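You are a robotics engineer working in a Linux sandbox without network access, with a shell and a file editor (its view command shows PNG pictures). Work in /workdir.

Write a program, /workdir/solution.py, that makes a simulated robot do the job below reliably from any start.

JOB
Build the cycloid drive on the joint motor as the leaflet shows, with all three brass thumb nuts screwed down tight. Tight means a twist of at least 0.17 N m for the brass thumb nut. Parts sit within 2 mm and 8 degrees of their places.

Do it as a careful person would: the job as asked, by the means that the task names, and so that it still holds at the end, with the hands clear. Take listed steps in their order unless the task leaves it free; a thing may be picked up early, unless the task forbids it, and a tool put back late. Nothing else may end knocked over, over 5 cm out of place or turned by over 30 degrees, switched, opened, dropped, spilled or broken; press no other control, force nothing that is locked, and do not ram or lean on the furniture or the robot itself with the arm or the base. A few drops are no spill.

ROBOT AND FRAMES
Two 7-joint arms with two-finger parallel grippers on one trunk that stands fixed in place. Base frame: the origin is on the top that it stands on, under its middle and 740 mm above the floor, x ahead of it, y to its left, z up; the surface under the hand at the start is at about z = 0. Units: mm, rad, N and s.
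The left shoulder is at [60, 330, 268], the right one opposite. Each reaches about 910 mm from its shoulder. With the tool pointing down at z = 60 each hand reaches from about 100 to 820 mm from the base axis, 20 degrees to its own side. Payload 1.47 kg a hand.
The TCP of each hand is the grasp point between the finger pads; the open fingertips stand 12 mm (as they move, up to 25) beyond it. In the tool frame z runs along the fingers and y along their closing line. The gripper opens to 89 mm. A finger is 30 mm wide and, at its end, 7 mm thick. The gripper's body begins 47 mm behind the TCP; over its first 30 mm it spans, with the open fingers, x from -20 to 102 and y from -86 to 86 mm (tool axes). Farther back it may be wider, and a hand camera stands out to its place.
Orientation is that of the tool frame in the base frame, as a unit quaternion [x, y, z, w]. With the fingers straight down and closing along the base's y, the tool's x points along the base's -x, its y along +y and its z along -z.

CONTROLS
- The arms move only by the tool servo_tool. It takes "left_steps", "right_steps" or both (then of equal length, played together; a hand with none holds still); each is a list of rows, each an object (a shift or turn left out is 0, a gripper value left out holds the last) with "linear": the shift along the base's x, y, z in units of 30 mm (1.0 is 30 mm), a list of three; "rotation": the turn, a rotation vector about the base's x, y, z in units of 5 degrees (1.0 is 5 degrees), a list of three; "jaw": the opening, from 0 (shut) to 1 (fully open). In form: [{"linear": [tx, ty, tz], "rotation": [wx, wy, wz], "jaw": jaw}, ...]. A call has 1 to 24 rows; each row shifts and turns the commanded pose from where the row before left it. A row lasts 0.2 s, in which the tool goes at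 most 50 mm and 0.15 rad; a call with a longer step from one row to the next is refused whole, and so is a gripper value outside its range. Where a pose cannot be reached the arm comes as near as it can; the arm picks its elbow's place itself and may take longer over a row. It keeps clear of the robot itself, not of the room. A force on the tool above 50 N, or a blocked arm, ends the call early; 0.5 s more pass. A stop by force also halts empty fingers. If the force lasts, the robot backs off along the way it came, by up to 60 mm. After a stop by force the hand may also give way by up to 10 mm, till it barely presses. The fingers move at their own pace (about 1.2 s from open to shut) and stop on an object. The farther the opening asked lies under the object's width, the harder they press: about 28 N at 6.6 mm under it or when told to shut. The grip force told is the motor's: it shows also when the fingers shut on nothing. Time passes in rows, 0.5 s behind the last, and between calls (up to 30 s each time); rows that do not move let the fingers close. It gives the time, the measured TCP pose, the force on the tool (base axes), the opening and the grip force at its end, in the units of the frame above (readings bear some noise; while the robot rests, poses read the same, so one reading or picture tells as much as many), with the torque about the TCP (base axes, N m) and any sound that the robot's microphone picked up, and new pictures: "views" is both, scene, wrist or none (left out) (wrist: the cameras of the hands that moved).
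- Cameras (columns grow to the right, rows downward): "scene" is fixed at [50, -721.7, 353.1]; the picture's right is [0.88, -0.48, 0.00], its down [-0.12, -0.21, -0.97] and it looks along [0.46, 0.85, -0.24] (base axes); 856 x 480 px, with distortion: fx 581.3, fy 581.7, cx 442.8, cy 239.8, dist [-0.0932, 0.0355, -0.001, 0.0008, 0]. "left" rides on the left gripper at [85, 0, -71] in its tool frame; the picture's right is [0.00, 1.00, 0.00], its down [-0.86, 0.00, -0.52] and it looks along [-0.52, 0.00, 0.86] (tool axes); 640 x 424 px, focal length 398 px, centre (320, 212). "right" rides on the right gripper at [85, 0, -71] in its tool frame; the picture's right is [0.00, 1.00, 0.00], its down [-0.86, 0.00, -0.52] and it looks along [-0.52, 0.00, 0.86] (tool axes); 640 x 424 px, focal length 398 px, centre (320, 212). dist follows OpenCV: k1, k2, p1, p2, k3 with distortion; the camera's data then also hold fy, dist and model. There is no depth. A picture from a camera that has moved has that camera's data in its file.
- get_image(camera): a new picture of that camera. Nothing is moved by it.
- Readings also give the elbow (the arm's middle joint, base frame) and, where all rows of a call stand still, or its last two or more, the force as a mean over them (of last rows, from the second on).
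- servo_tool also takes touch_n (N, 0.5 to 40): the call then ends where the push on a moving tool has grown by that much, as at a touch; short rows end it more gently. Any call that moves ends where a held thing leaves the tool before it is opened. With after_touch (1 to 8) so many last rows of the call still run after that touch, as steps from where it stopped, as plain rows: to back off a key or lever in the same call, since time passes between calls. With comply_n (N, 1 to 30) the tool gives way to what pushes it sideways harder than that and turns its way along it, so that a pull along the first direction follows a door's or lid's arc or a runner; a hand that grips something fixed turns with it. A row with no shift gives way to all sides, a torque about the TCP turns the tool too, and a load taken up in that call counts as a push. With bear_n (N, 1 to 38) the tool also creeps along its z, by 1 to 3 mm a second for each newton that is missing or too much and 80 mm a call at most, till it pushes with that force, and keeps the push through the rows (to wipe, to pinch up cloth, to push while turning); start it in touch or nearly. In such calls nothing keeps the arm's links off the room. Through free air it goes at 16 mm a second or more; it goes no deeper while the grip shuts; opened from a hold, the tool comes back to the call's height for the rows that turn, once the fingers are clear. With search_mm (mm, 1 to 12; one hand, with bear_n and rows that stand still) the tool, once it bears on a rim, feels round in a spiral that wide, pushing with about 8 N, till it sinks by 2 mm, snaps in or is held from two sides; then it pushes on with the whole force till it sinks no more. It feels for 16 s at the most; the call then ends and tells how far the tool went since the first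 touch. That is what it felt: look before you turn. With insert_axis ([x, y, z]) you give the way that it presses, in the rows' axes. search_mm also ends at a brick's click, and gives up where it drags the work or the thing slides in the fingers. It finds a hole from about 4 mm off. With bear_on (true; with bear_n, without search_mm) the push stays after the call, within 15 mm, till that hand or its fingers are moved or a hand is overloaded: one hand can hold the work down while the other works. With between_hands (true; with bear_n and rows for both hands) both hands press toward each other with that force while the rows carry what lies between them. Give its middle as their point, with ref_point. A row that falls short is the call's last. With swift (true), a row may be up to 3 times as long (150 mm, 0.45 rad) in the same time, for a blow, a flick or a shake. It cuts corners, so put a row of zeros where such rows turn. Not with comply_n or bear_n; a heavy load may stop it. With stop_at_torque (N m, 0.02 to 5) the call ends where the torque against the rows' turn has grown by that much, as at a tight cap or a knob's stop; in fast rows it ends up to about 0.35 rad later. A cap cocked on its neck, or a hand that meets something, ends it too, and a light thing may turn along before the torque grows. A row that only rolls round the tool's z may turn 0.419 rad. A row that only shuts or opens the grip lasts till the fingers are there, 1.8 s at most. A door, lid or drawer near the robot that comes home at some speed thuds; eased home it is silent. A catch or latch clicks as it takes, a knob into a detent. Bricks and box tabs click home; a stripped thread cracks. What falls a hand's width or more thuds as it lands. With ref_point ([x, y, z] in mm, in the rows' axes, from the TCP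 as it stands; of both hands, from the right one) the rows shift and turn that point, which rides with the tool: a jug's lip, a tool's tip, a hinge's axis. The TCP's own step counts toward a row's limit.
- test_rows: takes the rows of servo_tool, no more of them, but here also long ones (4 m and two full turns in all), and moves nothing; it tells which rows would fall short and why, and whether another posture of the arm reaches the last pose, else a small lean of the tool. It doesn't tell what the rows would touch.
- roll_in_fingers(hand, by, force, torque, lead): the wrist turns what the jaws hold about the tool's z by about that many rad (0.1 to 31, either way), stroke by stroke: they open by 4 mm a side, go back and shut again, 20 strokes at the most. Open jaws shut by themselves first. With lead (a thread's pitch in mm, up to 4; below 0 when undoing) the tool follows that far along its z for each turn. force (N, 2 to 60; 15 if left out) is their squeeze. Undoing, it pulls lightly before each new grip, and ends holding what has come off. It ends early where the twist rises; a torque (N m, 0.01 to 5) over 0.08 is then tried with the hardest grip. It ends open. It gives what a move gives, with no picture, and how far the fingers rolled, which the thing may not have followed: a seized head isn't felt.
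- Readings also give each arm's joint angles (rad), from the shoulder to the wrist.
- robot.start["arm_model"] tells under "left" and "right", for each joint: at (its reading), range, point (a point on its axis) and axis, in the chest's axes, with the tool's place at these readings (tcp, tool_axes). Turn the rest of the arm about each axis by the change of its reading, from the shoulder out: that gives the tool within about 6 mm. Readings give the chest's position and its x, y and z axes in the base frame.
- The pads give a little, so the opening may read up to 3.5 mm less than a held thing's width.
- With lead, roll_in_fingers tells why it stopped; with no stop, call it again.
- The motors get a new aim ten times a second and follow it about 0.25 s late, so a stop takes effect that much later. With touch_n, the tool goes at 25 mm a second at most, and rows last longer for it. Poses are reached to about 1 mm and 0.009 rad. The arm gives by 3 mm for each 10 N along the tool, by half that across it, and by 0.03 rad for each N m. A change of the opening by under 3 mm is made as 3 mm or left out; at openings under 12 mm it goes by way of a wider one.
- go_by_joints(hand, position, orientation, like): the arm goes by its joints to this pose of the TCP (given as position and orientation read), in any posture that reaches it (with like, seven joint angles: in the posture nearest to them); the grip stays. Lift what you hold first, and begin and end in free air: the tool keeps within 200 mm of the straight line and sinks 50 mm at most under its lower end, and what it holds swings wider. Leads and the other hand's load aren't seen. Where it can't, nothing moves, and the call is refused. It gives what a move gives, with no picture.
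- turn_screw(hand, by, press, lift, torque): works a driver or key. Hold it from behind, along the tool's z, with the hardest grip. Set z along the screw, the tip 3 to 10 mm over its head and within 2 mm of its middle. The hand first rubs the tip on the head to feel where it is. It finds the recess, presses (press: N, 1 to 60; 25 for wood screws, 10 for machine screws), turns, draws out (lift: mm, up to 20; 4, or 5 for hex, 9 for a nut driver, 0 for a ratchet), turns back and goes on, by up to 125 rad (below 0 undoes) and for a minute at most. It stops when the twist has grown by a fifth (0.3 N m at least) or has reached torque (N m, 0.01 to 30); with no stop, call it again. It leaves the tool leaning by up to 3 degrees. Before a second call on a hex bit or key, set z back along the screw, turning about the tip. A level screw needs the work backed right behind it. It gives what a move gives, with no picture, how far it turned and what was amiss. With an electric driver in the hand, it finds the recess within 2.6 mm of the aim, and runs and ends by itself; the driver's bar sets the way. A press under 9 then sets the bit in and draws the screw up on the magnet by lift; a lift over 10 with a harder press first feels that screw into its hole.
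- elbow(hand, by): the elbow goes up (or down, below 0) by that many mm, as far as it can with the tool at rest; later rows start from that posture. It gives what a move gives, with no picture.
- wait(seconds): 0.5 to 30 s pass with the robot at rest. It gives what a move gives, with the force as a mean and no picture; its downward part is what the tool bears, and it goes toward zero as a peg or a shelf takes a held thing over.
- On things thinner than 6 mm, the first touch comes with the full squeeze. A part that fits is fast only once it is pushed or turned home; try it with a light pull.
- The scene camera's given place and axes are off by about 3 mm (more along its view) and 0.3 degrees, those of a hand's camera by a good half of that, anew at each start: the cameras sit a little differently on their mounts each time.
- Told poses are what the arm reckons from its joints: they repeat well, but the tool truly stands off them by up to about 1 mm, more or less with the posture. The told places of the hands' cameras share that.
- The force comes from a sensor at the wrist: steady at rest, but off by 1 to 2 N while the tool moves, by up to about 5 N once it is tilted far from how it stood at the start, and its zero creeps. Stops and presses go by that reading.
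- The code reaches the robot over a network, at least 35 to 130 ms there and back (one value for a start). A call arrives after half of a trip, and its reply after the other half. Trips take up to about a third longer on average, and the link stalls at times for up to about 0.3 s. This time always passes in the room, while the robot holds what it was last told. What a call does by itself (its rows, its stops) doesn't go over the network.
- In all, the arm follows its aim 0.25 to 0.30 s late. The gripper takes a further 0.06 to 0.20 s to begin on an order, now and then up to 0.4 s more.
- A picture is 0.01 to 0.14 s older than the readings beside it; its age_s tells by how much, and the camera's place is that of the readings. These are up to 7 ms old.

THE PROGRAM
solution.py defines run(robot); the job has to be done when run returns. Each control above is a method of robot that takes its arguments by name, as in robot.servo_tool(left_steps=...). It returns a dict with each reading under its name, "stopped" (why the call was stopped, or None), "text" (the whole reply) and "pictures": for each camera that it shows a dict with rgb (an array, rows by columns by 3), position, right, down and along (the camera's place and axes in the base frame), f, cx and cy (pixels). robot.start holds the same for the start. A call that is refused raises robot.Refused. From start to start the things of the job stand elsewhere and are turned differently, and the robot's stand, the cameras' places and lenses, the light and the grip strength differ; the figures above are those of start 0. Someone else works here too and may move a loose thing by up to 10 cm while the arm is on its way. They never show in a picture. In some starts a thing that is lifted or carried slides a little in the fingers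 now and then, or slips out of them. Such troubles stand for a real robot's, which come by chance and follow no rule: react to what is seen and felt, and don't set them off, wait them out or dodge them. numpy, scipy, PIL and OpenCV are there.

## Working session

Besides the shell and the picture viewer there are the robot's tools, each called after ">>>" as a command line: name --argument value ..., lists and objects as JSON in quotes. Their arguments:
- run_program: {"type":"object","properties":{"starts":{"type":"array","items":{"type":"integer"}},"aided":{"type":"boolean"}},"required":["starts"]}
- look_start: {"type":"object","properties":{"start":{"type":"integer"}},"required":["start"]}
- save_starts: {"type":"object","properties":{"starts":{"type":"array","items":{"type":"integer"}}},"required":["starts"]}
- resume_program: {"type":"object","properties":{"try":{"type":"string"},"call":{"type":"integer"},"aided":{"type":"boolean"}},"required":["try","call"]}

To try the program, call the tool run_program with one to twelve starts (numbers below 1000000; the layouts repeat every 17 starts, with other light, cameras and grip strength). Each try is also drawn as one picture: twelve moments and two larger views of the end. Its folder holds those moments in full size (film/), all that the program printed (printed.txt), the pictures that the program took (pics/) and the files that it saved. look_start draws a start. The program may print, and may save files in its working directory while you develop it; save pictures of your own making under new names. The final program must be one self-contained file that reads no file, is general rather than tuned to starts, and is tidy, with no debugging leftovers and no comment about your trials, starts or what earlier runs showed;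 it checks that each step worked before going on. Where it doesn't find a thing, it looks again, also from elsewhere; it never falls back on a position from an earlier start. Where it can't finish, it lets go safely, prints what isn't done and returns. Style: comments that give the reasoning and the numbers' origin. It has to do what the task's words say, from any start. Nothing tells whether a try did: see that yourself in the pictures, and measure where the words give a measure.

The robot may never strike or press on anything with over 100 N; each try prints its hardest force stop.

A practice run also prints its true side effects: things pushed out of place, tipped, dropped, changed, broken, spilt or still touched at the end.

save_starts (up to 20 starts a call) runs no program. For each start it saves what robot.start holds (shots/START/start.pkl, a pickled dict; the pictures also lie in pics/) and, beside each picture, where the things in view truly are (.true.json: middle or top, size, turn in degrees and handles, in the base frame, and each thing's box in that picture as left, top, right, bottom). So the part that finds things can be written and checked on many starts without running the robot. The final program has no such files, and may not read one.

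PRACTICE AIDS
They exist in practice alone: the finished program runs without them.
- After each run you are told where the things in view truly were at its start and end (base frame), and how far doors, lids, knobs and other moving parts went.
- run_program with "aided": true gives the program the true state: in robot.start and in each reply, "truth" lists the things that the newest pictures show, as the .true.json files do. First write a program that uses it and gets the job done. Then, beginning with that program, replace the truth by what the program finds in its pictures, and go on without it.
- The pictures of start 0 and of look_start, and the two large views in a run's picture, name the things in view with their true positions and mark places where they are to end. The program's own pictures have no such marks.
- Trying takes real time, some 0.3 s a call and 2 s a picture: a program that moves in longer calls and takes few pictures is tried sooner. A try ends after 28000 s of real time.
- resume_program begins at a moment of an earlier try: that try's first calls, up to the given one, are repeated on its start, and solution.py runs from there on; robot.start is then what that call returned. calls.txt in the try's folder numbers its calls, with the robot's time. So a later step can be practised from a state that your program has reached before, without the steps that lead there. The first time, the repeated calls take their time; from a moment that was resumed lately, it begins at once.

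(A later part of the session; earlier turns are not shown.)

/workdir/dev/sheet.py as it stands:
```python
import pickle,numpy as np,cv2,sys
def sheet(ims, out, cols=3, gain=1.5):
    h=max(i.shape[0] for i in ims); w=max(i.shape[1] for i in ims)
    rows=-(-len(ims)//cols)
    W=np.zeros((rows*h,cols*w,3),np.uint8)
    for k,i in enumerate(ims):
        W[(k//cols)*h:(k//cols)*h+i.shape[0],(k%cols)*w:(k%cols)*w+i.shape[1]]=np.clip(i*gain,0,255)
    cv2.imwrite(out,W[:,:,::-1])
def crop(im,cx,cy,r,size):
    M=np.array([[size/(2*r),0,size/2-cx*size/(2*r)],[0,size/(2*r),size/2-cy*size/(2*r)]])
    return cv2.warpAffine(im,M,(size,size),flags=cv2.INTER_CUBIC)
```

```bash
cd /workdir/dev; cat p3_shapes.py; cat seg.sh brief.sh flow.sh ed.py
```

```text
# ---------------------------------------------------------------- shapes, and fitting them to pictures

# How the inner side of an edge differs from the outer: weights of red, green and blue, and whether the sign is known.
WARM, BLUE, RED = (1, 0, -1, 1), (-1, 0, 1, 1), (1, -1, 0, 1)
DARK, LIGHT, STEEL = (-.33, -.33, -.33, 1), (.33, .33, .33, 1), (.33, .33, .33, 0)

PINS = 40 * unit(np.arange(8) * TURN / 8)
POSTS = 63 * unit(np.arange(3) * TURN / 3)
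HUB_PINS = 21 * unit(np.arange(7) * TURN / 7)
ECCENTRIC = 3.


def edges(points, outward, look, rise=0., along=None):
    """One row for each point of an edge: its place, the way out of the body, the edge's direction and its look."""
    outward = np.c_[outward, np.full(len(points), rise)]
    along = np.cross([0, 0, 1], outward) if along is None else np.broadcast_to(along, points.shape)
    return np.c_[points, outward, along, np.tile(look, (len(points), 1))]


def curve_normals(curve):
    step = np.roll(curve, -1, 0) - np.roll(curve, 1, 0)
    return step[:, ::-1] * [1, -1] / np.linalg.norm(step, axis=1)[:, None]


def outline(curve, bottom, top, look, eye, ends=slice(None)):
    """Silhouette of a prism on an anticlockwise curve: the rims where just one of wall and end face shows."""
    curve, outward, rows = curve[ends], curve_normals(curve)[ends], []
    facing = ((eye[:2] - curve) * outward).sum(1) > 0
    for z, rise in ((bottom, -1), (top, 1)):
        rim = facing != ((eye[2] - z) * rise > 0)
        rows.append(edges(np.c_[curve, np.full(len(curve), z)], outward, look, rise / 2)[rim])
    return np.concatenate(rows)


def circle(radius, centre=(0, 0)):
    return centre + radius * unit(np.linspace(0, TURN, int(12 + 2.5 * abs(radius)), endpoint=False))


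def ring(radius, z, look, eye, up=True):
    """A circle on a face that looks up, or down if not up or at z = 0. With a radius below 0 the look lies outside it."""
    curve = circle(radius)
    rows = edges(np.c_[curve, np.full(len(curve), z)], curve / radius, look)
    return rows[:len(rows) if (eye[2] - z) * (1 if z and up else -1) > .2 * np.hypot(*eye[:2]) else 0]


def flanks(centre, radius, bottom, top, look, eye):
    """The two straight edges of a cylinder's silhouette; none where it is seen nearly end on."""
    to_eye = eye[:2] - centre
    distance = np.hypot(*to_eye)
    count = int((top - bottom) / 2.5 + 2) if distance > radius + .15 * abs(eye[2] - top) else 0
    outward = unit(bearing(to_eye) + np.repeat([-1, 1], count) * np.arccos(min(radius / distance, 1)))
    return edges(np.c_[centre + radius * outward, np.tile(np.linspace(bottom, top, count), 2)], outward, look, along=[0, 0, 1])


def barrel(radius, bottom, top, look, eye, centre=(0, 0)):
    """The whole silhouette of a cylinder."""
    return np.r_[outline(circle(radius, centre), bottom, top, look, eye), flanks(centre, radius, bottom + 1, top - 1, look, eye)]


def unhidden(rows, eye, cylinders):
    """Those edge points that none of the cylinders (x, y, radius, bottom, top) hides."""
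    rows, (x, y, radius, bottom, top) = np.concatenate(rows), np.array(cylinders, float).T
    start = rows[:, None, :3] + .8 * rows[:, None, 3:6] + .002 * (eye - rows[:, None, :3])
    ray, offset = eye - start, np.c_[x, y] - start[..., :2]
    enter, leave = np.sort([(z - start[..., 2]) / (ray[..., 2] + 1e-9) for z in (bottom, top)], 0).clip(0, 1)
    nearest = np.clip((offset * ray[..., :2]).sum(2) / (ray[..., :2] ** 2).sum(2), enter, leave)
    miss = np.linalg.norm(offset - nearest[..., None] * ray[..., :2], axis=2)
    return rows[~((leave > enter) & (miss < radius)).any(1)]


def motor_shape(eye):
    side = np.c_[np.full(28, 75.), np.linspace(-71, 71, 28)]
    plate = np.concatenate([side @ spin([0, 0, k * TURN / 4])[:2, :2].T for k in range(4)])
    deck = outline(circle(72), 38, 45.3, LIGHT, eye)
    behind = deck[:, :3] + (deck[:, :3] - eye) * (4 - deck[:, 2:3]) / (deck[:, 2:3] - eye[2])
    beyond = abs(behind[:, :2]).max(1) - 75
    deck[beyond > 0, 9:] = STEEL
    rows = [outline(plate, 0, 4, DARK, eye), deck[abs(beyond) > 3]]
    rows += [flanks(pin, 3, 48, 59, STEEL, eye) for pin in PINS] + [flanks(post, 6, 48, 67, STEEL, eye) for post in POSTS]
    return unhidden(rows, eye, [(0, 0, 72, 38, 45.3), (0, 0, 9, 46, 77)] + [(*pin, 3, 46, 63) for pin in PINS]
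                    + [(*post, 6, 46, 71) for post in POSTS] + [(*post, 3, 71, 89) for post in POSTS])


def cam_shape(eye):
    """The flanks and the near half of the top's rim; the foot is lost in its own shadow."""
    rim = ring(6.4, 59.3, LIGHT, eye)
    return np.r_[flanks((0, 0), 6.4, 47, 59, STEEL, eye), rim[rim[:, :2] @ eye[:2] > 0]]


def roller_shape(eye):
    return np.concatenate([barrel(6.7, .7, 13.2, WARM, eye)] + [ring(3.9, z, DARK, eye) for z in (0, 14)])


def nut_shape(eye):
    rows = [barrel(11.45, 4.8, 12.9, WARM, eye), barrel(7.8, .4, 4, WARM, eye), ring(7.6, 0, STEEL, eye)]
    return unhidden(rows + [ring(3.5, z, DARK, eye) for z in (0, 13)], eye, [(0, 0, 11.4, 4, 12.5), (0, 0, 7.6, .4, 5)])


def bearing_shape(eye, radius, height, seal, colour):
    return np.concatenate([barrel(radius - .2, .6, height - .8, STEEL, eye)]
                          + [ring(rim, z, colour, eye) for rim in (-seal[0], seal[1]) for z in (0, height)])


def small_bearing_shape(eye):
    return bearing_shape(eye, 11, 14, (8, 9.6), RED)


def large_bearing_shape(eye):
    return bearing_shape(eye, 18.5, 10, (14.3, 16.3), BLUE)


def lobes():
    """The cycloid that runs round eight rollers of radius 7 on the pin circle, with a lobe along x."""
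    angle = np.linspace(0, TURN, 140, endpoint=False)
    path = 40 * unit(angle) + ECCENTRIC * unit(8 * angle)
    normal = 40 * unit(angle) + 8 * ECCENTRIC * unit(8 * angle)
    return path - 7.65 * normal / np.linalg.norm(normal, axis=1)[:, None]


def disc_shape(eye):
    return unhidden([outline(lobes(), 0, 7.7, WARM, eye), ring(14.5, 18, STEEL, eye)], eye, [(0, 0, 14.8, 8, 18)])


def hub_shape(eye):
    rows = [barrel(26.8, 16, 20.5, STEEL, eye), ring(26.4, 21, STEEL, eye), ring(11, 50, STEEL, eye)]
    if eye[2] > .7 * np.hypot(*eye[:2]):
        rows += [flanks((0, 0), 12, 24, 47, STEEL, eye)] + [barrel(2.5, .6, 17, DARK, eye, pin) for pin in HUB_PINS]
    else:  # toppled: the pins are left out, as their turn is not known
        rows += [barrel(12, 21, 49.5, STEEL, eye), ring(26.4, 16, STEEL, eye, up=False)]
    return unhidden(rows, eye, [(0, 0, 26.8, 15.5, 20.9), (0, 0, 11.8, 21, 49.5)])


def cover_shape(eye):
    along = np.linspace(28, 61, 14)
    edge = np.c_[along, np.interp(along, [28, 63], [14.7, 10.2])]
    arm = np.r_[edge * [1, -1], [63, 0] + 10.2 * unit(np.linspace(-1.4, 1.4, 13)), edge[::-1]]
    rows = [outline(arm @ attitude(k * TURN / 3)[:2, :2].T, 0, 6, BLUE, eye, slice(1, -1)) for k in range(3)]
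    return np.r_[unhidden(rows, eye, [(0, 0, 24.3, 0, 18)]), ring(24.3, 18, STEEL, eye), ring(18.9, 18, STEEL, eye)]


def sighted(view, shape, pose):
    """The shape's edge points that the view shows: place on the thing, pixel, outward normal in the picture, look."""
    rows = shape((view.eye - pose[:3]) @ attitude(*pose[3:]))
    pixels, out, ahead = (view.project(placed(rows[:, :3] + shift, pose)) for shift in (0, .2 * rows[:, 3:6], .2 * rows[:, 6:9]))
    normals = (ahead - pixels)[:, ::-1] * [1, -1]
    normals *= np.sign((normals * (out - pixels)).sum(1))[:, None] / (np.linalg.norm(normals, axis=1)[:, None] + 1e-9)
    shown = (sample(view.free, pixels + 3 * normals) > 0) & (sample(view.free, pixels - 3 * normals) > 0)
    return rows[shown, :3], pixels[shown], normals[shown], rows[shown, 9:]


def contrast(view, pixels, normals, looks, span=1.):
    """How well the step across each pixel fits its look. The last axis but one of pixels runs over the edge points."""
    step = ((sample(view.image, pixels - span * normals) - sample(view.image, pixels + span * normals)) * looks[:, :3]).sum(-1)
    return np.where(looks[:, 3] > 0, step, abs(step))


def nearest_edges(view, pixels, normals, looks, reach):
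    """Distance along the normals to the best edge within reach (px), and its strength; 0 where there is none."""
    offsets = np.arange(-reach - .5, reach + .6, .5)
    steps = contrast(view, pixels + offsets[:, None, None] * normals, normals, looks)
    best = steps.argmax(0)
    middle = np.clip(best, 1, len(offsets) - 2)
    before, peak, after = (steps[middle + k, np.arange(len(best))] for k in (-1, 0, 1))
    shift = offsets[middle] + .25 * np.clip((before - after) / np.minimum(before - 2 * peak + after, -1e-6), -1, 1)
    return shift, np.where(best == middle, peak, 0)


FAINT = .02  # the least step that counts as an edge: a few times the grain of a blurred picture


def search(views, shape, poses, reach, depth=0., step=1.):
    """That one of the poses, shifted by up to reach sideways and depth in z, at which the shape's edges show best."""
    side = np.arange(-reach, reach + step / 2, step)
    shifts, found = lattice(side, side, np.arange(-depth, depth + 1, 2 * step)).reshape(-1, 1, 3), []
    for pose in poses:
        scores = 0
        for view in views:
            points, _, normals, looks = sighted(view, shape, pose)
            if len(points):
                span = max(1.5, .7 * step * view.focal / np.linalg.norm(view.eye - pose[:3]))
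                steps = contrast(view, view.project(placed(points, pose) + shifts), normals, looks, span)
                scores = scores + np.tanh(steps / (5 * FAINT)).sum(1) / (len(points) + 10)
        found.append((np.max(scores), *(pose[:3] + shifts[np.argmax(scores), 0]), *pose[3:]))
    return np.array(max(found)[1:])


def settle(views, shape, values, spread, arrange, reaches):
    """Robust least squares on the edges. arrange(values) sets the views up and gives the pose; spread is the prior.

    Blur makes a body look a little larger or smaller all round. That swell is fitted too, or it would pass for nearness.
    """
    first = values = np.r_[values, 0.]
    prior = np.r_[spread, .7] ** -2.
    for reach in reaches:
        pose = arrange(values[:-1])
        sights = [sighted(view, shape, pose) for view in views]
        shift, strength = np.concatenate([nearest_edges(view, *sight[1:], reach) for view, sight in zip(views, sights)], 1)
        shift -= values[-1]
        slopes = []
        for nudge in np.diag(np.minimum(spread, .01)):
            pose = arrange(values[:-1] + nudge)
            slopes.append(np.concatenate([((view.project(placed(points, pose)) - pixels) * normals).sum(1)
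                                          for view, (points, pixels, normals, _) in zip(views, sights)]) / nudge.sum())
        slopes = np.array(slopes + [np.ones(len(shift))])
        # Neighbouring points err alike, so they count as fewer than they are.
        weight = np.clip(strength / FAINT - 1, 0, 2) / (1 + (shift / (.35 * reach)) ** 2) * 2 / np.sqrt(len(shift) + 4)
        values = values + np.linalg.solve((slopes * weight) @ slopes.T + np.diag(prior),
                                          (slopes * weight) @ shift + (first - values) * prior)
    arrange(values[:-1])
    return values[:-1], ((strength > 2 * FAINT) & (abs(shift) < 1.2)).sum() / (len(shift) + 5)


def calibrate(views, motor):
    """The motor's pose and the camera's true mount, from views all round the motor."""
    def arrange(values):
        for view in views:
            view.remount(values[4:])
        return values[:4]

    spread = np.array([10, 10, .001, .1, 2, 2, 2, 3, 3, 3])
    values, share = settle(views, motor_shape, np.r_[motor, np.zeros(6)], spread, arrange, (16, 12, 9, 7, 5, 4, 3, 3, 2, 2, 2, 2))
    return values[:4], values[4:], share


def find_cam(views, motor):
    """The direction in which the cam stands off the motor's axis, in the motor's frame."""
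    def pose(angle):
        return np.r_[placed(np.r_[ECCENTRIC * unit(angle[0]), 0], motor), 0]

    tries = [settle(views, cam_shape, np.array([angle]), np.array([.5]), pose, (3, 3, 2, 2)) for angle in np.arange(12) * TURN / 12]
    return max(tries, key=lambda result: result[1])[0][0]


# ---------------------------------------------------------------- parts

# shape: its edges; solids: cylinders that hold it; width and grip: the diameter and height at which it is gripped;
# ledge: the top of what is wider below that; period: the turn after which it looks the same; entry and seat: the
# height of its underside where it first has to fit and where it rests; rests: the leans at which it lies still.
Kind = namedtuple('Kind', 'shape solids width grip ledge period entry seat rests')
COVER_SOLIDS = [(0, 0, 24.5, 0, 18), (0, 0, 29, 0, 6)] \
    + [(*(post * at / 63), radius, 0, 6) for post in POSTS for at, radius in ((32, 16), (48, 13.5), (63, 10.5))]
EITHER_END = (0, TURN / 4)  # rollers and bearings are the same both ways up
KINDS = {
    'roller': Kind(roller_shape, [(0, 0, 7, 0, 14)], 14, 7, 0, 0, 63, 46, EITHER_END),
    'small bearing': Kind(small_bearing_shape, [(0, 0, 11, 0, 14)], 22, 7, 0, 0, 60, 46, EITHER_END),
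    'disc': Kind(disc_shape, [(0, 0, 36, 0, 8), (0, 0, 15, 0, 18)], 30, 14, 8, TURN / 7, 60, 46, (0,)),
    'hub': Kind(hub_shape, [(0, 0, 27, 0, 21), (0, 0, 12, 0, 50)], 24, 36, 21, TURN / 7, 64, 48, (0, 2.05, np.pi)),
    'large bearing': Kind(large_bearing_shape, [(0, 0, 18.5, 0, 10)], 37, 5, 0, 0, 98, 69, EITHER_END),
    'cover': Kind(cover_shape, COVER_SOLIDS, 49, 12.5, 6, TURN / 3, 89, 71, (0,)),
    'nut': Kind(nut_shape, [(0, 0, 11.75, 4.5, 13), (0, 0, 8, 0, 4.5)], 23.5, 7.5, 0, 0, 89, 82.3, (0, TURN / 4, np.pi)),
}
PLATE_SOLIDS = [(x, y, 16, 0, 6) for x, y in product(range(-60, 61, 15), repeat=2) if 60 in (abs(x), abs(y))] \
    + [(x, y, 8, 0, 7) for x, y in product((-68, 68), repeat=2)]
MOTOR_SOLIDS = PLATE_SOLIDS + [(0, 0, 72, 0, 46), (0, 0, 3, 46, 77)] \
    + [(*pin, 3, 46, 63) for pin in PINS] + [(*post, radius, 46, top) for post in POSTS for radius, top in ((6, 71), (3, 89))]


def solids_at(solids, pose):
    solids = np.array(solids, float)
    base = placed(solids[:, [0, 1, 3]], pose)
    return np.c_[base[:, :2], solids[:, 2], base[:, 2], solids[:, 4] + pose[2]]


class Part:
    """A part at a pose of its underside's middle. One that is astray may lie on top of something, and askew."""

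    def __init__(self, name, place, axes, astray=False):
        self.name, self.kind, self.astray = name, KINDS[name], astray
        self.place, self.axes, self.pose = place, axes, pose_of(place, axes)
        self.middle = place + self.kind.grip * axes[:, 2]  # the point that the fingers take between them
        self.heading, self.views = bearing(axes[:, 0]), []  # close views of it, as long as nothing has touched it
        self.tilt = min(self.pose[4], np.pi - self.pose[4]) if self.kind.rests is EITHER_END else self.pose[4]
        self.lying = abs(axes[2, 2]) < .8

    @classmethod
    def resting(cls, name, spot, yaw=0., lean=0., astray=False):
        """The part with its middle over the spot and its lowest point at the spot's height."""
        part = cls(name, np.zeros(3), attitude(yaw, lean))
        return cls(name, spot - np.r_[part.middle[:2], part.bottom()], part.axes, astray)

    def moved(self, place, axes):
        return Part(self.name, place + axes @ self.place, axes @ self.axes, self.astray)

    def gripped(self, place, axes):
        """The part in the frame of a hand with this place and these axes, once the pads have squared and centred it."""
        turn = attitude(wrap(bearing(axes[:, 1]) - self.pose[3], TURN / 4) * self.lying)
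        return self.moved(-self.middle, np.eye(3)).moved((self.middle - place) @ axes * [1, 0, 1], axes.T @ turn)

    def points(self):
        return np.concatenate([drum(*solid) for solid in self.kind.solids]) @ self.axes.T + self.place

    def bottom(self):
        return self.points()[:, 2].min()

    def solids(self):
        if self.pose[4] < .05:
            return solids_at(self.kind.solids, self.pose)
        points = self.points()
        return [(*self.middle[:2], np.linalg.norm((points - self.middle)[:, :2], axis=1).max(), *np.sort(points[:, 2])[[0, -1]])]

    def fitted(self, views, spread):
        """The part as it lies on its edges, and the share of the edges that bear it out.

        spread: how far it may be off along x, y and z, in tilt and in its turn about z.
        """
        def arrange(values):
            turn = spin(values[3:])
            return pose_of(self.middle + values[:3] + turn @ (self.place - self.middle), turn @ self.axes)

        spread = np.maximum(spread, 1e-4)[[0, 1, 2, 3, 3, 4]]
        values, share = settle(views, self.kind.shape, np.zeros(6), spread, arrange, (4, 4, 3, 3, 2, 2, 2))
        pose = arrange(values)
        return Part(self.name, pose[:3], attitude(*pose[3:]), self.astray), share

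    def located(self, views, reach, spread, depth=0., turns=(0,)):
        """As fitted, after a search among these turns about the upright through its middle. A wide one is made twice."""
        poses = [pose_of(self.middle + turn @ (self.place - self.middle), turn @ self.axes) for turn in map(attitude, turns)]
        pose = search(views, self.kind.shape, poses, reach, depth, max(reach / 9, 1))
        part, share = Part(self.name, pose[:3], attitude(*pose[3:]), self.astray).fitted(views, spread)
        return (part, share) if reach <= 9 else part.located(views, 4, spread, min(depth, 4), (-.15, 0, .15))

    def identified(self, views, reach):
        """As located, for the one of its ways of resting that fits best. A part that fell may lie in any of them."""
        guesses, spot = [(self, (0,))], np.r_[self.middle[:2], self.bottom() * self.astray]
        reach *= 2.5 if self.name == 'hub' and reach > 4 else 1  # toppled, its middle lies well off that of its outline
        depth, spread = (6, (3, 3, 4, .1, .1)) if self.astray else (0, (3, 3, .4, 0, .1))
        for lean in self.kind.rests:
            # On its side a roller looks much the same a quarter turn on, so each quarter gets a fit of its own.
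            groups = [np.arange(0, self.kind.period + .01, .05)] if lean in (0, np.pi) else np.arange(24).reshape(4, 6) * TURN / 24
            guesses += [(Part.resting(self.name, spot, 0, lean, self.astray), turns) for turns in groups]
        results = [guess.located(views, reach, spread, depth, turns) for guess, turns in guesses]
        return max(results, key=lambda result: result[1] + .08 * (abs(result[0].tilt - self.tilt) < .3))  # in doubt, as thought
awk -v a=$2 -v b=$3 '{n=substr($1,2)+0} n>=a && n<=b' /workdir/runs/$1/log.txt | sed 's/  */ /g' | cut -c1-${4:-170}
for d in "$@"; do echo "== $d"; grep -v "   test" /workdir/runs/$d/log.txt | awk '
/calibrate/ {if (ENVIRON["CAL"]) print substr($0,1,150); next}
/sort_out/ {print $1,$2,$3,$4; next}
/left the tool|DROPPED|ELBOW|False|RAISED|REFUSED|REPLAN|NONE|set_aside|hunt|pick None|cpu|fell short|sound|blocked|above 50/ {print substr($0,1,190); next}
/roll_in/ {s=$0; sub(/\{.*\}/,"",s); if (ENVIRON["ROLL"]) print substr(s,1,200); next}
/ identified | located hand/ {if ($NF<0.5) print substr($0,1,150); next}
/search_mm/ {n++}
/go_by_joints/ {g++}
END {print "searches",n+0,"joints",g+0}'; done
for d in "$@"; do echo "== $d"; grep -v "   test\|located\|likeliest\|calibrate\|go_by_joints\|home_in" /workdir/runs/$d/log.txt | sed 's/  */ /g' | awk -v from="${FROM:-.}" '
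$0 ~ from {on=1} !on {next}
/travel no/ {t++; next} t {print "  travel no x" t; t=0}
/sort_out/ {print $1,$2,$3,$4; next}
/identified/ && !ENVIRON["ID"] {next}
/touch_n/ && !/left the tool/ {next}
{print substr($0,1,135)}'; done
def sub(file,old,new,count=1):
    s=open('/workdir/dev/'+file).read()
    assert s.count(old)>=1,(file,old)
    assert count==0 or s.count(old)==count,(file,old,s.count(old))
    open('/workdir/dev/'+file,'w').write(s.replace(old,new))
def between(file,a,b,new):
    s=open('/workdir/dev/'+file).read(); i=s.index(a); j=s.index(b,i+1) if b else len(s)
    open('/workdir/dev/'+file,'w').write(s[:i]+new+s[j:])
```

```bash
cd /workdir/dev; sh seg.sh 039_start58 925 960 200 | awk '/travel no/{t++; if(t>3) next} {print}'; ls ../runs/039_start58 | head -20; sed -n '938,945p' ../runs/039_start58/calls.txt | cut -c1-400; cat ik.py | head -60
```

```text
[925 1377] sort_out 10/10 nu(280,308) nu(506,6) ro(160,64) ro(416,346) ro(506,92) ro(316,418) ro(156,376) ro(448,230) ro(512,152) ro(236,120)
[926 1382] go_by_joints left {} [400.1, 340.6, 360.6] [-0.1, -0.4, -0.8] 0.0 []
[927 1384] travel no left [280. 308. 188.6 -0. 0. ]
[927 1384] travel no left [280. 308. 188.6 -0.26 0. ]
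[927 1384] travel no left [280. 308. 188.6 0.26 0. ]
[929 1388] approach nut [280. 308. 7.5] tilt 0.00 yaw 0.00 left [280. 308. 28.6 0.79 0. ] cost -8.5 elbow [-86. 99.1 386.9] swing -245
[931 1390] identified nut [280.18 308.38 7.49] tilt 0.00 yaw 0.00 share 0.85
[932 1392] ELBOW [-79.9 237. 513.9] forecast [-65. 286. 535.] most 596 [280.18 308.38 73.59 0.79 0. ] [-0.39 -0.73 0.67 3.05 0.61 0.81 0.48]
[934 1393] identified nut [280.14 308.48 7.51] tilt 0.00 yaw 0.00 share 0.67
[935 1394] ELBOW [-81. 237. 513.] forecast [-76. 297. 531.] most 596 [280.14 308.48 73.61 0.79 0. ] [-0.39 -0.73 0.67 3.06 0.61 0.81 0.48]
[941 1402] pick nut [ 0.2 0. -21.49] tilt 0.00 yaw -0.79 w 23.7 at [279.9 307.8 45.1]
[943 1403] located hand nut [ 3.59 0.28 -21.57] tilt 0.00 yaw -0.79 d [ 3.39 0.28 -0.07] share 0.41
[943 1403] carry False
[943 1403] set_aside RAISED Trouble('there is no free place to put the nut down')
[943 1403] set_aside RAISED Trouble('there is no free place to put the nut down')
[944 1418] servo_tool left {'touch_n': 3} [280.0, 308.2, 28.7] [0.7, 0.5, -0.5] 23.7 stopped in row 5 (left hand): the force on the tool changed by as much as was asked; the c []
[947 1425] go_by_joints left {} [400.1, 340.2, 360.2] [-0.2, 0.2, -1.1] 29.7 []
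[947 1425] cpu 274 grip 28.5 28.2 elbow y (552.9, 187, [399.7, 340.3, 359.8])
P.pkl
calls.txt
film
film.png
log.txt
pics
printed.txt
solution.py
938 1396.0 s servo_tool
939 1398.6 s servo_tool
940 1400.0 s servo_tool
941 1401.5 s servo_tool
942 1402.6 s wait
943 1402.6 s get_image
944 1417.5 s servo_tool
945 1418.9 s servo_tool
import pickle,numpy as np
from core import *
S=pickle.load(open('/workdir/shots/7/start.pkl','rb'))
M=S['arm_model']['left']; CH=np.array([0,0,268.])
AX=np.array(M['axis']); AX/=np.linalg.norm(AX,axis=1)[:,None]; PT=np.array(M['point']); AT=np.array(M['at']); RG=np.array(M['range'])
def fk(q):
    R=np.eye(3); t=np.zeros(3); ax=[];pt=[]
    for a,p,d in zip(AX,PT,q-AT):
        ax.append(R@a); pt.append(R@p+t)
        r=spin(a*d); t=t+R@(p-r@p); R=R@r
    return R@np.array(M['tcp'])+t+CH,R@np.array(M['tool_axes']).T,np.array(ax),np.array(pt)+CH
def step(q,place,axes,W=np.ones(7),n=6):
    p0,R0,_,_=fk(q); rv=Rotation.from_matrix(axes@FLIP@R0.T).as_rotvec()
    for s in np.arange(1,n+1)/n:
      for _ in range(2):
        p,R,ax,pt=fk(q)
        e=np.r_[(p0+(place-p0)*s-p)/300,Rotation.from_matrix(spin(rv*s)@R0@R.T).as_rotvec()]
        J=np.r_[np.cross(ax,p-pt).T/300,ax.T]
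        q=q+W*(J.T@np.linalg.solve((J*W)@J.T+1e-5*np.eye(6),e))
    return q
if __name__=='__main__':
    np.set_printoptions(suppress=True,precision=2,linewidth=200)
    D=pickle.load(open('/workdir/runs/024_start7/D.pkl','rb'))
    for way,qq,el in D:
        if way is None: q=np.array(qq); print('reset',fk(q)[3][3],el); continue
        for p in way: q=step(q,p[:3],attitude(*p[3:]))
        print(fk(q)[3][3].round(),np.round(el),q-qq)
```

```bash
cd /workdir/dev; sh seg.sh 039_start58 640 880 170 | grep -v "travel no\|   test\|likeliest" | head -90
```

```text
[640 953] go_by_joints left {} [399.8, 340.3, 360.0] [0.0, -0.2, -0.4] 37.5 []
[666 980] sort_out 11/11 nu(506,6) nu(464,286) nu(502,192) ro(160,64) ro(316,420) ro(154,376) ro(450,230) ro(418,344) ro(514,152) ro(506,92) ro(234,118)
[667 986] go_by_joints left {} [399.9, 340.1, 360.3] [-0.3, -0.1, -0.4] 0.0 []
[670 992] approach nut [502. 192. 7.5] tilt 0.00 yaw 0.00 left [502. 192. 28.6 -1.05 0. ] cost -9.9 elbow [122. 326.9 559. ] swing 16
[672 993] identified nut [501.15 192.29 7.49] tilt 0.00 yaw 0.00 share 0.86
[675 996] identified nut [501.35 192.42 7.53] tilt 0.00 yaw 0.00 share 0.69
[680 1002] pick nut [ 0.19 0. -21.17] tilt 0.00 yaw 1.05 w 23.2 at [501.3 192.5 45.4]
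[682 1004] located hand nut [ 3.25 0.77 -21.22] tilt 0.00 yaw 1.05 d [ 3.06 0.77 -0.05] share 0.54
[686 1008] located hand nut [ 4.28 0.35 -16.62] tilt 0.00 yaw 1.05 d [ 1.03 -0.42 4.59] share 0.33
[688 1010] servo_tool left {'touch_n': 4} [394.3, 130.4, 117.4] [-0.4, 0.1, -0.1] 23.2 stopped in row 2 (left hand): the force on the tool changed by as much as was asked
[689 1018] servo_tool left {'bear_n': 12, 'search_mm': 3} [390.8, 135.2, 108.7] [-0.5, -0.3, 0.9] 23.2 stopped in row 4 (left hand): it sank and bears again, or is held f
[692 1020] located hand nut [ 3.3 1.59 -21.3 ] tilt 0.00 yaw 1.05 d [-0.99 1.24 -4.68] share 0.24
[694 1023] servo_tool left {'touch_n': 4} [394.9, 130.4, 112.2] [-0.1, -0.1, -0.3] 23.2 stopped in row 4 (left hand): the force on the tool changed by as much as was aske
[695 1031] servo_tool left {'bear_n': 12, 'search_mm': 3} [397.1, 130.9, 110.1] [-0.8, -0.8, 0.7] 23.2 stopped in row 4 (left hand): it sank and bears again, or is held f
[696 1032] insert nut False yaw -0.54 off [ 3.05 0.04 18.69] w 23.2
[699 1038] servo_tool left {'touch_n': 3} [451.7, 161.5, 31.9] [0.1, -0.3, -0.5] 23.2 stopped in row 7 (left hand): the force on the tool changed by as much as was asked;
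[701 1040] set_aside nut [456.06 162.55 7.5 ] tilt 0.00 yaw 1.15 hand [451.83 161.77 106.6 0.1 0. ]
[703 1046] go_by_joints left {} [399.8, 340.0, 360.4] [0.0, -0.3, -0.6] 35.2 []
[705 1050] approach nut [456.06 162.55 7.5 ] tilt 0.00 yaw 1.15 left [456.06 162.55 28.6 -0.26 0. ] cost -13.0 elbow [ 46.7 196. 534.1] swing -129
[707 1052] identified nut [455.71 160.9 7.49] tilt 0.00 yaw 1.15 share 0.84
[710 1054] identified nut [455.9 160.81 7.39] tilt 0.00 yaw -0.00 share 0.65
[717 1064] pick nut [ -0.02 -0. -21.31] tilt 0.00 yaw 0.26 w 23.9 at [456.3 160.6 45.4]
[719 1065] located hand nut [ 3.02 0.22 -21.35] tilt 0.00 yaw 0.26 d [ 3.03 0.22 -0.04] share 0.45
[723 1069] located hand nut [ 1.93 0.31 -22.95] tilt 0.00 yaw 0.26 d [-1.09 0.09 -1.6 ] share 0.54
[727 1073] home_in [ 0.22 -0.7 -0.65]
[728 1075] servo_tool left {'touch_n': 4} [396.5, 129.2, 117.4] [-0.1, -0.5, 0.0] 23.9 stopped in row 4 (left hand): the force on the tool changed by as much as was asked
[729 1078] servo_tool left {'bear_n': 12, 'search_mm': 3} [399.4, 128.4, 103.2] [-0.4, 0.1, 0.9] 23.7 stopped in row 4 (left hand): it sank and bears again, or is held fr
[732 1080] located hand nut [ 0.91 0.39 -21.27] tilt 0.00 yaw 0.26 d [-1.02 0.08 1.68] share 0.45
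[735 1084] servo_tool left {'touch_n': 4} [397.2, 128.9, 115.3] [-0.1, -0.4, -0.3] 23.7 stopped in row 5 (left hand): the force on the tool changed by as much as was aske
[736 1088] servo_tool left {'bear_n': 12, 'search_mm': 3} [400.1, 128.4, 102.3] [-0.3, 0.0, 1.2] 23.7 stopped in row 4 (left hand): it sank and bears again, or is held fr
[737 1089] insert nut False yaw -0.52 off [ 3.29 -0.73 14.74] w 23.7
[742 1098] set_aside nut [456.06 162.55 7.5 ] tilt 0.00 yaw 0.36 hand [455.19 162.08 108.79 0.1 0. ]
[744 1100] approach nut [456.06 162.55 7.5 ] tilt 0.00 yaw 0.36 left [456.06 162.55 28.6 -0.26 0. ] cost -13.0 elbow [ 49.1 217.1 543. ] swing -108
[746 1101] identified nut [454.65 161.68 7.5 ] tilt 0.00 yaw 0.36 share 0.85
[749 1104] identified nut [454.6 161.76 7.56] tilt 0.00 yaw 0.36 share 0.70
[754 1111] pick nut [ -0.45 -0. -21.64] tilt 0.00 yaw 0.62 w 23.9 at [454.7 161.7 45. ]
[756 1112] located hand nut [ 2.67 0.38 -21.69] tilt 0.00 yaw 0.62 d [ 3.12 0.38 -0.05] share 0.49
[760 1116] located hand nut [ 1.65 0.38 -22.98] tilt 0.00 yaw 0.62 d [-1.02 -0. -1.29] share 0.50
[762 1118] servo_tool left {'touch_n': 4} [396.8, 129.5, 117.6] [-0.2, -0.6, 0.5] 23.9 stopped in row 5 (left hand): the force on the tool changed by as much as was asked
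[763 1122] servo_tool left {'bear_n': 12, 'search_mm': 3} [399.6, 128.4, 104.6] [0.1, -0.6, 0.5] 23.9 stopped in row 4 (left hand): it sank and bears again, or is held fr
[766 1125] located hand nut [ 1.61 0.43 -21.53] tilt 0.00 yaw 0.62 d [-0.04 0.05 1.45] share 0.48
[768 1127] servo_tool left {'touch_n': 4} [396.6, 129.5, 116.5] [0.1, -0.4, 0.0] 23.9 stopped in row 4 (left hand): the force on the tool changed by as much as was asked;
[769 1137] servo_tool left {'bear_n': 12, 'search_mm': 3} [393.2, 133.9, 108.2] [0.4, -0.4, -0.5] 23.9 stopped in row 4 (left hand): it sank and bears again, or is held f
[770 1138] insert nut False yaw -0.49 off [-2.91 4.71 14.77] w 23.9
[773 1144] servo_tool left {'touch_n': 3} [454.7, 162.0, 31.5] [0.4, -0.6, -0.5] 23.9 stopped in row 9 (left hand): the force on the tool changed by as much as was asked;
[775 1146] set_aside nut [456.06 162.55 7.5 ] tilt 0.00 yaw 0.72 hand [454.5 161.97 109.03 0.1 0. ]
[779 1156] approach nut [456.06 162.55 7.5 ] tilt 0.00 yaw 0.72 left [456.06 162.55 28.6 -0.26 0. ] cost -13.0 elbow [ 60.9 256.2 555.9] swing -68
[781 1157] identified nut [455.75 165.5 7.49] tilt 0.00 yaw 0.72 share 0.82
[784 1160] identified nut [455.85 165.89 7.5 ] tilt 0.00 yaw 0.72 share 0.61
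[789 1167] pick nut [ -0.12 0. -21.1 ] tilt 0.01 yaw 0.98 w 23.9 at [456.6 165.7 44.6]
[791 1168] located hand nut [ 2.9 0.38 -21.15] tilt 0.01 yaw 0.98 d [ 3.01 0.38 -0.05] share 0.49
[793 1171] ELBOW [119. 384.1 554.8] forecast [ 39. 250. 554.] most 596 [395.4 129.86 125.69 -0.46 -0. ] [-1.4 0.28 1.94 2.46 -0.36 0.81 0.36]
[795 1172] located hand nut [ 2.81 0.38 -21.31] tilt 0.01 yaw 0.98 d [-0.09 0. -0.17] share 0.51
[799 1176] servo_tool left {'touch_n': 4} [395.0, 129.2, 117.4] [0.3, -0.4, -0.5] 23.9 stopped in row 4 (left hand): the force on the tool changed by as much as was asked
[800 1183] servo_tool left {'bear_n': 12, 'search_mm': 3} [400.1, 129.0, 103.8] [0.3, 0.0, 0.4] 23.9 stopped in row 4 (left hand): it sank and bears again, or is held fro
[803 1185] located hand nut [ 1.78 0.44 -20.41] tilt 0.01 yaw 0.98 d [-1.03 0.06 0.9 ] share 0.46
[805 1187] servo_tool left {'touch_n': 4} [396.2, 128.5, 115.7] [-0.2, -0.1, -0.2] 23.9 stopped in row 4 (left hand): the force on the tool changed by as much as was aske
[806 1192] servo_tool left {'bear_n': 12, 'search_mm': 3} [400.3, 128.9, 102.2] [0.6, -0.8, 0.4] 23.7 stopped in row 4 (left hand): it sank and bears again, or is held fr
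[807 1194] insert nut False yaw -0.46 off [ 4.23 -0.64 15.6 ] w 23.7
[812 1202] set_aside nut [456.06 162.55 7.5 ] tilt 0.00 yaw 1.08 hand [454.33 161.93 107.95 0.1 0. ]
[814 1208] go_by_joints left {} [400.1, 339.6, 360.1] [0.2, -0.5, -0.2] 35.6 []
[816 1212] approach nut [456.06 162.55 7.5 ] tilt 0.00 yaw 1.08 left [456.06 162.55 28.6 -0.26 0. ] cost -13.0 elbow [ 45.9 197.1 533.8] swing -128
[818 1213] identified nut [453.05 160.77 7.49] tilt 0.00 yaw 0.00 share 0.84
[821 1216] identified nut [452.94 160.74 7.57] tilt 0.00 yaw -0.00 share 0.67
[826 1223] pick nut [ -0.38 -0. -21.84] tilt 0.01 yaw 0.26 w 23.2 at [453.4 160.6 44.9]
[828 1224] located hand nut [ 2.46 0.2 -21.86] tilt 0.01 yaw 0.26 d [ 2.84 0.2 -0.02] share 0.50
[832 1228] located hand nut [ 1.46 0.24 -23.17] tilt 0.01 yaw 0.26 d [-1. 0.05 -1.31] share 0.46
[834 1231] servo_tool left {'touch_n': 4} [397.1, 129.4, 118.0] [-0.3, -0.5, -0.1] 23.2 stopped in row 5 (left hand): the force on the tool changed by as much as was aske
[835 1236] servo_tool left {'bear_n': 12, 'search_mm': 3} [399.5, 128.6, 104.7] [0.6, -0.8, 0.1] 23.2 stopped in row 4 (left hand): it sank and bears again, or is held fr
[838 1238] located hand nut [ 0.48 0.31 -22.56] tilt 0.01 yaw 0.26 d [-0.98 0.07 0.61] share 0.48
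[840 1241] servo_tool left {'touch_n': 4} [397.5, 128.4, 116.7] [-0.2, -0.8, -0.4] 23.2 stopped in row 4 (left hand): the force on the tool changed by as much as was aske
[841 1245] servo_tool left {'bear_n': 12, 'search_mm': 3} [400.0, 127.8, 103.2] [1.2, -0.5, 0.4] 23.2 stopped in row 4 (left hand): it sank and bears again, or is held fr
[842 1247] insert nut False yaw -0.52 off [ 2.98 -0.68 14.34] w 23.2
[847 1255] set_aside nut [456.06 162.55 7.5 ] tilt 0.00 yaw 0.36 hand [455.61 162.19 110.11 0.1 0. ]
[849 1258] approach nut [456.06 162.55 7.5 ] tilt 0.00 yaw 0.36 left [456.06 162.55 28.6 -0.26 0. ] cost -13.0 elbow [ 48.9 217. 543.1] swing -108
[851 1259] identified nut [454.63 162.93 7.5 ] tilt 0.00 yaw 0.36 share 0.85
[854 1262] identified nut [454.73 162.92 7.49] tilt 0.00 yaw 0.36 share 0.67
[860 1269] pick nut [ 0.21 -0. -21.01] tilt 0.00 yaw 0.62 w 23.9 at [454.9 162.5 44. ]
[862 1270] located hand nut [ 3.05 0.32 -21.04] tilt 0.00 yaw 0.62 d [ 2.84 0.32 -0.03] share 0.53
[866 1274] located hand nut [ 3.07 0.28 -18.14] tilt 0.00 yaw 0.62 d [ 0.03 -0.04 2.9 ] share 0.24
[871 1280] servo_tool left {'touch_n': 4} [396.2, 130.8, 116.9] [0.3, -0.2, -0.5] 23.9 stopped in row 4 (left hand): the force on the tool changed by as much as was asked
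[872 1286] servo_tool left {'bear_n': 12, 'search_mm': 3} [395.6, 130.5, 111.1] [-0.1, -0.3, 0.3] 23.2 stopped in row 4 (left hand): it sank and bears again, or is held f
[872 1286] insert nut True yaw -0.49 off [0.67 0.33 0.31] w 23.2
[873 1313] roll_in_fingers left {'by': 6, 'force': 15, 'torque': 0.25, 'lead': 1} [397.8, 129.4, 111.5] [0.2, -0.4, -0.9] 35.6 ['fingers rolled: 6.004']
[876 1315] located nut [398.34 130.05 87.72] tilt 0.00 yaw -0.00 d [ 0.21 1.14 -1.28] share 0.40
[876 1315] BUILT False nut
[878 1321] go_by_joints left {} [399.7, 340.0, 359.8] [-0.1, -0.3, -0.6] 35.6 []
[880 1325] approach nut [464. 286. 7.5] tilt 0.00 yaw 0.00 left [464. 286. 28.6 -0. 0. ] cost -13.5 elbow [ 60. 218.9 544. ] swing -110
```

```bash
cd /workdir/dev; cat dv.py; python3 - <<'E'
import pickle,numpy as np
P,T=pickle.load(open('../runs/039_start58/P.pkl','rb'))
for t in T:
    if 'nut' in t['name'] and t['n']>600: print(t['n'],t['name'],t['centre'],t['yaw'],t.get('tilt'),t.get('size'))
E
```

```text
import pickle,glob,sys,time
from sheet import *
exec(open('/workdir/dev/core.py').read())
np.set_printoptions(suppress=True, precision=2, linewidth=190)
def raw(run):
    P,T=pickle.load(open(sorted(glob.glob(f'/workdir/runs/{run}*/P.pkl'),key=len)[0],'rb'))
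    return P,T
def mkview(p,mount=None):
    q=dict(p); q['rgb']=cv2.imdecode(p['rgb'],1) if p['rgb'].ndim<3 else p['rgb']
    v=View(q,p['tcp'],p['axes'],p['w'],p['mount'] if mount is None else mount); v.rgb=q['rgb']; return v
def overlay(v,shape,pose,size=400,r=None,gain=150,label=''):
    pts,px,n,looks=sighted(v,shape,pose); sh,st=nearest_edges(v,px,n,looks,2)
    if not len(px): px=v.project(pose[None,:3]); r=r or 80
    c=(px.min(0)+px.max(0))/2; r=r or np.ptp(px,axis=0).max()*.62+6
    im=np.ascontiguousarray(np.clip(crop(v.image*(.75+.25*v.free[...,None]).astype('f4'),c[0],c[1],r,size)*gain,0,255).astype(np.uint8))
    for p,s,w in zip(px,sh,st):
        q=(p-c)*size/(2*r)+size/2; cv2.circle(im,tuple(int(x) for x in np.round(q)),1,(0,255,0) if w>2*FAINT and abs(s)<1.2 else (255,0,255),-1)
    cv2.putText(im,label,(3,14),0,.45,(255,255,0))
    return im
def show_fits(run,ns=None,cols=5,size=320,out='/workdir/pics/s.png'):
    P,T=raw(run); ims=[]
    for n,p in P.items():
        if ns is None or n in ns:
            for name,p0,p1,sh,hand in p.get('fits',[]):
                v=mkview(p)
                if hand: v.in_hand()
                ims.append(overlay(v,KINDS[name].shape,p1,size,label=f'{n} {name} {sh:.2f}'))
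    sheet(ims,out,cols,1)
def fits_of(run,ns,size=300):
    P,T=raw(run); ims=[]
    for n in ns:
        p=P[n]
        for name,p0,p1,sh,hand in p.get('fits',[]):
            v=mkview(p)
            if hand:
                v.in_hand()
                t=min(p['truth'] or [],key=lambda t:np.linalg.norm(t['centre']-p['tcp']+[0,0,20]),default=None)
                if t: print(run,n,name,'fit',p1,'true centre',(t['centre']-p['tcp'])@p['axes'],t['tilt'],t['name'])
            ims.append(overlay(v,KINDS[name].shape,p1,size,label=f'{run[-2:]} {n} {name} {sh:.2f}'))
    return ims
890 brass thumb nut [463.0, 287.0, 7.0] -166.0 0 [24.0, 24.0, 13.0]
944 brass thumb nut [505.0, 6.0, 7.0] 107.0 0 [24.0, 24.0, 13.0]
631 brass thumb nut [297.0, 303.0, 7.0] 42.0 0 [24.0, 24.0, 13.0]
635 brass thumb nut [297.0, 303.0, 23.0] 42.0 0 [24.0, 24.0, 13.0]
636 brass thumb nut [380.0, 186.0, 88.0] 20.0 0 [24.0, 24.0, 13.0]
678 brass thumb nut [500.0, 194.0, 7.0] 135.0 180 [24.0, 24.0, 13.0]
679 brass thumb nut [500.0, 193.0, 7.0] 135.0 180 [24.0, 24.0, 13.0]
683 brass thumb nut [500.0, 194.0, 23.0] 135.0 180 [24.0, 24.0, 13.0]
684 brass thumb nut [393.0, 131.0, 103.0] 165.0 180 [24.0, 24.0, 13.0]
686 brass thumb nut [394.0, 131.0, 103.0] 165.0 180 [24.0, 24.0, 13.0]
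687 brass thumb nut [393.0, 132.0, 95.0] 165.0 180 [24.0, 24.0, 13.0]
688 brass thumb nut [393.0, 131.0, 95.0] 165.0 180 [24.0, 24.0, 13.0]
689 brass thumb nut [388.0, 137.0, 89.0] 169.0 140 [24.0, 24.0, 13.0]
692 brass thumb nut [388.0, 137.0, 106.0] 169.0 140 [24.0, 24.0, 13.0]
693 brass thumb nut [392.0, 132.0, 98.0] 168.0 140 [24.0, 24.0, 13.0]
694 brass thumb nut [392.0, 133.0, 92.0] 168.0 140 [24.0, 24.0, 13.0]
695 brass thumb nut [394.0, 133.0, 90.0] 171.0 131 [24.0, 24.0, 13.0]
697 brass thumb nut [394.0, 133.0, 105.0] 171.0 131 [24.0, 24.0, 13.0]
698 brass thumb nut [447.0, 161.0, 23.0] -153.0 131 [24.0, 24.0, 13.0]
699 brass thumb nut [448.0, 161.0, 13.0] -153.0 131 [24.0, 24.0, 13.0]
716 brass thumb nut [454.0, 162.0, 7.0] -160.0 180 [24.0, 24.0, 13.0]
717 brass thumb nut [455.0, 162.0, 23.0] -160.0 180 [24.0, 24.0, 13.0]
720 brass thumb nut [454.0, 162.0, 23.0] -160.0 180 [24.0, 24.0, 13.0]
721 brass thumb nut [394.0, 131.0, 104.0] -175.0 180 [24.0, 24.0, 13.0]
723 brass thumb nut [394.0, 131.0, 103.0] -175.0 180 [24.0, 24.0, 13.0]
726 brass thumb nut [395.0, 131.0, 102.0] -175.0 180 [24.0, 24.0, 13.0]
725 brass thumb nut [394.0, 130.0, 102.0] -175.0 180 [24.0, 24.0, 13.0]
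727 brass thumb nut [395.0, 130.0, 102.0] -175.0 180 [24.0, 24.0, 13.0]
728 brass thumb nut [395.0, 130.0, 95.0] -175.0 180 [24.0, 24.0, 13.0]
729 brass thumb nut [398.0, 130.0, 83.0] -173.0 180 [24.0, 24.0, 13.0]
732 brass thumb nut [398.0, 130.0, 107.0] -173.0 180 [24.0, 24.0, 13.0]
733 brass thumb nut [396.0, 130.0, 103.0] -173.0 180 [24.0, 24.0, 13.0]
734 brass thumb nut [395.0, 131.0, 103.0] -173.0 180 [24.0, 24.0, 13.0]
735 brass thumb nut [395.0, 130.0, 95.0] -173.0 180 [24.0, 24.0, 13.0]
736 brass thumb nut [398.0, 130.0, 83.0] -171.0 180 [24.0, 24.0, 13.0]
737 brass thumb nut [398.0, 130.0, 107.0] -171.0 180 [24.0, 24.0, 13.0]
738 brass thumb nut [398.0, 130.0, 106.0] -171.0 180 [24.0, 24.0, 13.0]
739 brass thumb nut [453.0, 162.0, 25.0] -136.0 180 [24.0, 24.0, 13.0]
740 brass thumb nut [453.0, 162.0, 8.0] -136.0 180 [24.0, 24.0, 13.0]
752 brass thumb nut [453.0, 162.0, 7.0] -134.0 180 [24.0, 24.0, 13.0]
753 brass thumb nut [453.0, 163.0, 7.0] -134.0 180 [24.0, 24.0, 13.0]
757 brass thumb nut [452.0, 163.0, 22.0] -134.0 180 [24.0, 24.0, 13.0]
760 brass thumb nut [394.0, 132.0, 104.0] -147.0 180 [24.0, 24.0, 13.0]
761 brass thumb nut [395.0, 131.0, 102.0] -147.0 180 [24.0, 24.0, 13.0]
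762 brass thumb nut [395.0, 131.0, 95.0] -147.0 180 [24.0, 24.0, 13.0]
763 brass thumb nut [397.0, 130.0, 83.0] -147.0 180 [24.0, 24.0, 13.0]
766 brass thumb nut [397.0, 130.0, 105.0] -147.0 180 [24.0, 24.0, 13.0]
767 brass thumb nut [394.0, 131.0, 102.0] -147.0 180 [24.0, 24.0, 13.0]
768 brass thumb nut [394.0, 131.0, 95.0] -147.0 179 [24.0, 24.0, 13.0]
769 brass thumb nut [389.0, 136.0, 89.0] -138.0 136 [24.0, 24.0, 13.0]
770 brass thumb nut [390.0, 137.0, 107.0] -138.0 136 [24.0, 24.0, 13.0]
771 brass thumb nut [389.0, 136.0, 107.0] -138.0 136 [24.0, 24.0, 13.0]
772 brass thumb nut [451.0, 162.0, 26.0] -104.0 136 [24.0, 24.0, 13.0]
773 brass thumb nut [450.0, 162.0, 12.0] -104.0 137 [24.0, 24.0, 13.0]
788 brass thumb nut [454.0, 166.0, 7.0] -109.0 180 [24.0, 24.0, 13.0]
789 brass thumb nut [455.0, 166.0, 22.0] -109.0 180 [24.0, 24.0, 13.0]
792 brass thumb nut [454.0, 166.0, 22.0] -109.0 180 [24.0, 24.0, 13.0]
795 brass thumb nut [394.0, 131.0, 103.0] -120.0 180 [24.0, 24.0, 13.0]
797 brass thumb nut [394.0, 131.0, 100.0] -120.0 180 [24.0, 24.0, 13.0]
798 brass thumb nut [393.0, 131.0, 101.0] -120.0 180 [24.0, 24.0, 13.0]
799 brass thumb nut [393.0, 130.0, 95.0] -120.0 180 [24.0, 24.0, 13.0]
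800 brass thumb nut [398.0, 130.0, 83.0] -122.0 180 [24.0, 24.0, 13.0]
801 brass thumb nut [398.0, 130.0, 106.0] -122.0 180 [24.0, 24.0, 13.0]
803 brass thumb nut [398.0, 130.0, 105.0] -122.0 180 [24.0, 24.0, 13.0]
804 brass thumb nut [393.0, 130.0, 101.0] -122.0 180 [24.0, 24.0, 13.0]
805 brass thumb nut [394.0, 130.0, 95.0] -122.0 180 [24.0, 24.0, 13.0]
806 brass thumb nut [397.0, 130.0, 83.0] -123.0 180 [24.0, 24.0, 13.0]
808 brass thumb nut [398.0, 130.0, 106.0] -123.0 180 [24.0, 24.0, 13.0]
809 brass thumb nut [451.0, 162.0, 24.0] -92.0 180 [24.0, 24.0, 13.0]
810 brass thumb nut [451.0, 161.0, 7.0] -92.0 180 [24.0, 24.0, 13.0]
825 brass thumb nut [451.0, 162.0, 7.0] -92.0 180 [24.0, 24.0, 13.0]
829 brass thumb nut [451.0, 162.0, 22.0] -92.0 180 [24.0, 24.0, 13.0]
832 brass thumb nut [395.0, 132.0, 104.0] -107.0 180 [24.0, 24.0, 13.0]
833 brass thumb nut [395.0, 131.0, 102.0] -107.0 180 [24.0, 24.0, 13.0]
834 brass thumb nut [395.0, 131.0, 95.0] -106.0 179 [24.0, 24.0, 13.0]
835 brass thumb nut [398.0, 130.0, 83.0] -106.0 180 [24.0, 24.0, 13.0]
838 brass thumb nut [397.0, 130.0, 105.0] -106.0 180 [24.0, 24.0, 13.0]
839 brass thumb nut [395.0, 130.0, 102.0] -106.0 180 [24.0, 24.0, 13.0]
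840 brass thumb nut [395.0, 130.0, 95.0] -106.0 180 [24.0, 24.0, 13.0]
841 brass thumb nut [397.0, 130.0, 83.0] -106.0 180 [24.0, 24.0, 13.0]
843 brass thumb nut [398.0, 130.0, 107.0] -106.0 180 [24.0, 24.0, 13.0]
844 brass thumb nut [452.0, 163.0, 25.0] -70.0 180 [24.0, 24.0, 13.0]
858 brass thumb nut [453.0, 163.0, 7.0] -70.0 180 [24.0, 24.0, 13.0]
859 brass thumb nut [453.0, 164.0, 7.0] -70.0 180 [24.0, 24.0, 13.0]
863 brass thumb nut [453.0, 163.0, 22.0] -70.0 180 [24.0, 24.0, 13.0]
866 brass thumb nut [394.0, 132.0, 103.0] -83.0 180 [24.0, 24.0, 13.0]
867 brass thumb nut [393.0, 132.0, 100.0] -83.0 180 [24.0, 24.0, 13.0]
868 brass thumb nut [393.0, 131.0, 101.0] -83.0 180 [24.0, 24.0, 13.0]
869 brass thumb nut [394.0, 131.0, 101.0] -83.0 180 [24.0, 24.0, 13.0]
870 brass thumb nut [394.0, 132.0, 101.0] -83.0 180 [24.0, 24.0, 13.0]
871 brass thumb nut [395.0, 132.0, 95.0] -83.0 179 [24.0, 24.0, 13.0]
872 brass thumb nut [393.0, 132.0, 91.0] -83.0 137 [24.0, 24.0, 13.0]
944 brass thumb nut [394.0, 131.0, 91.0] -67.0 135 [24.0, 24.0, 13.0]
894 brass thumb nut [463.0, 288.0, 22.0] -166.0 0 [24.0, 24.0, 13.0]
895 brass thumb nut [359.0, 205.0, 89.0] 174.0 1 [24.0, 24.0, 13.0]
940 brass thumb nut [279.0, 308.0, 7.0] -98.0 180 [24.0, 24.0, 13.0]
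941 brass thumb nut [279.0, 308.0, 23.0] -98.0 180 [24.0, 24.0, 13.0]
943 brass thumb nut [279.0, 308.0, 22.0] -98.0 180 [24.0, 24.0, 13.0]
944 brass thumb nut [279.0, 308.0, 7.0] -97.0 180 [24.0, 24.0, 13.0]
```

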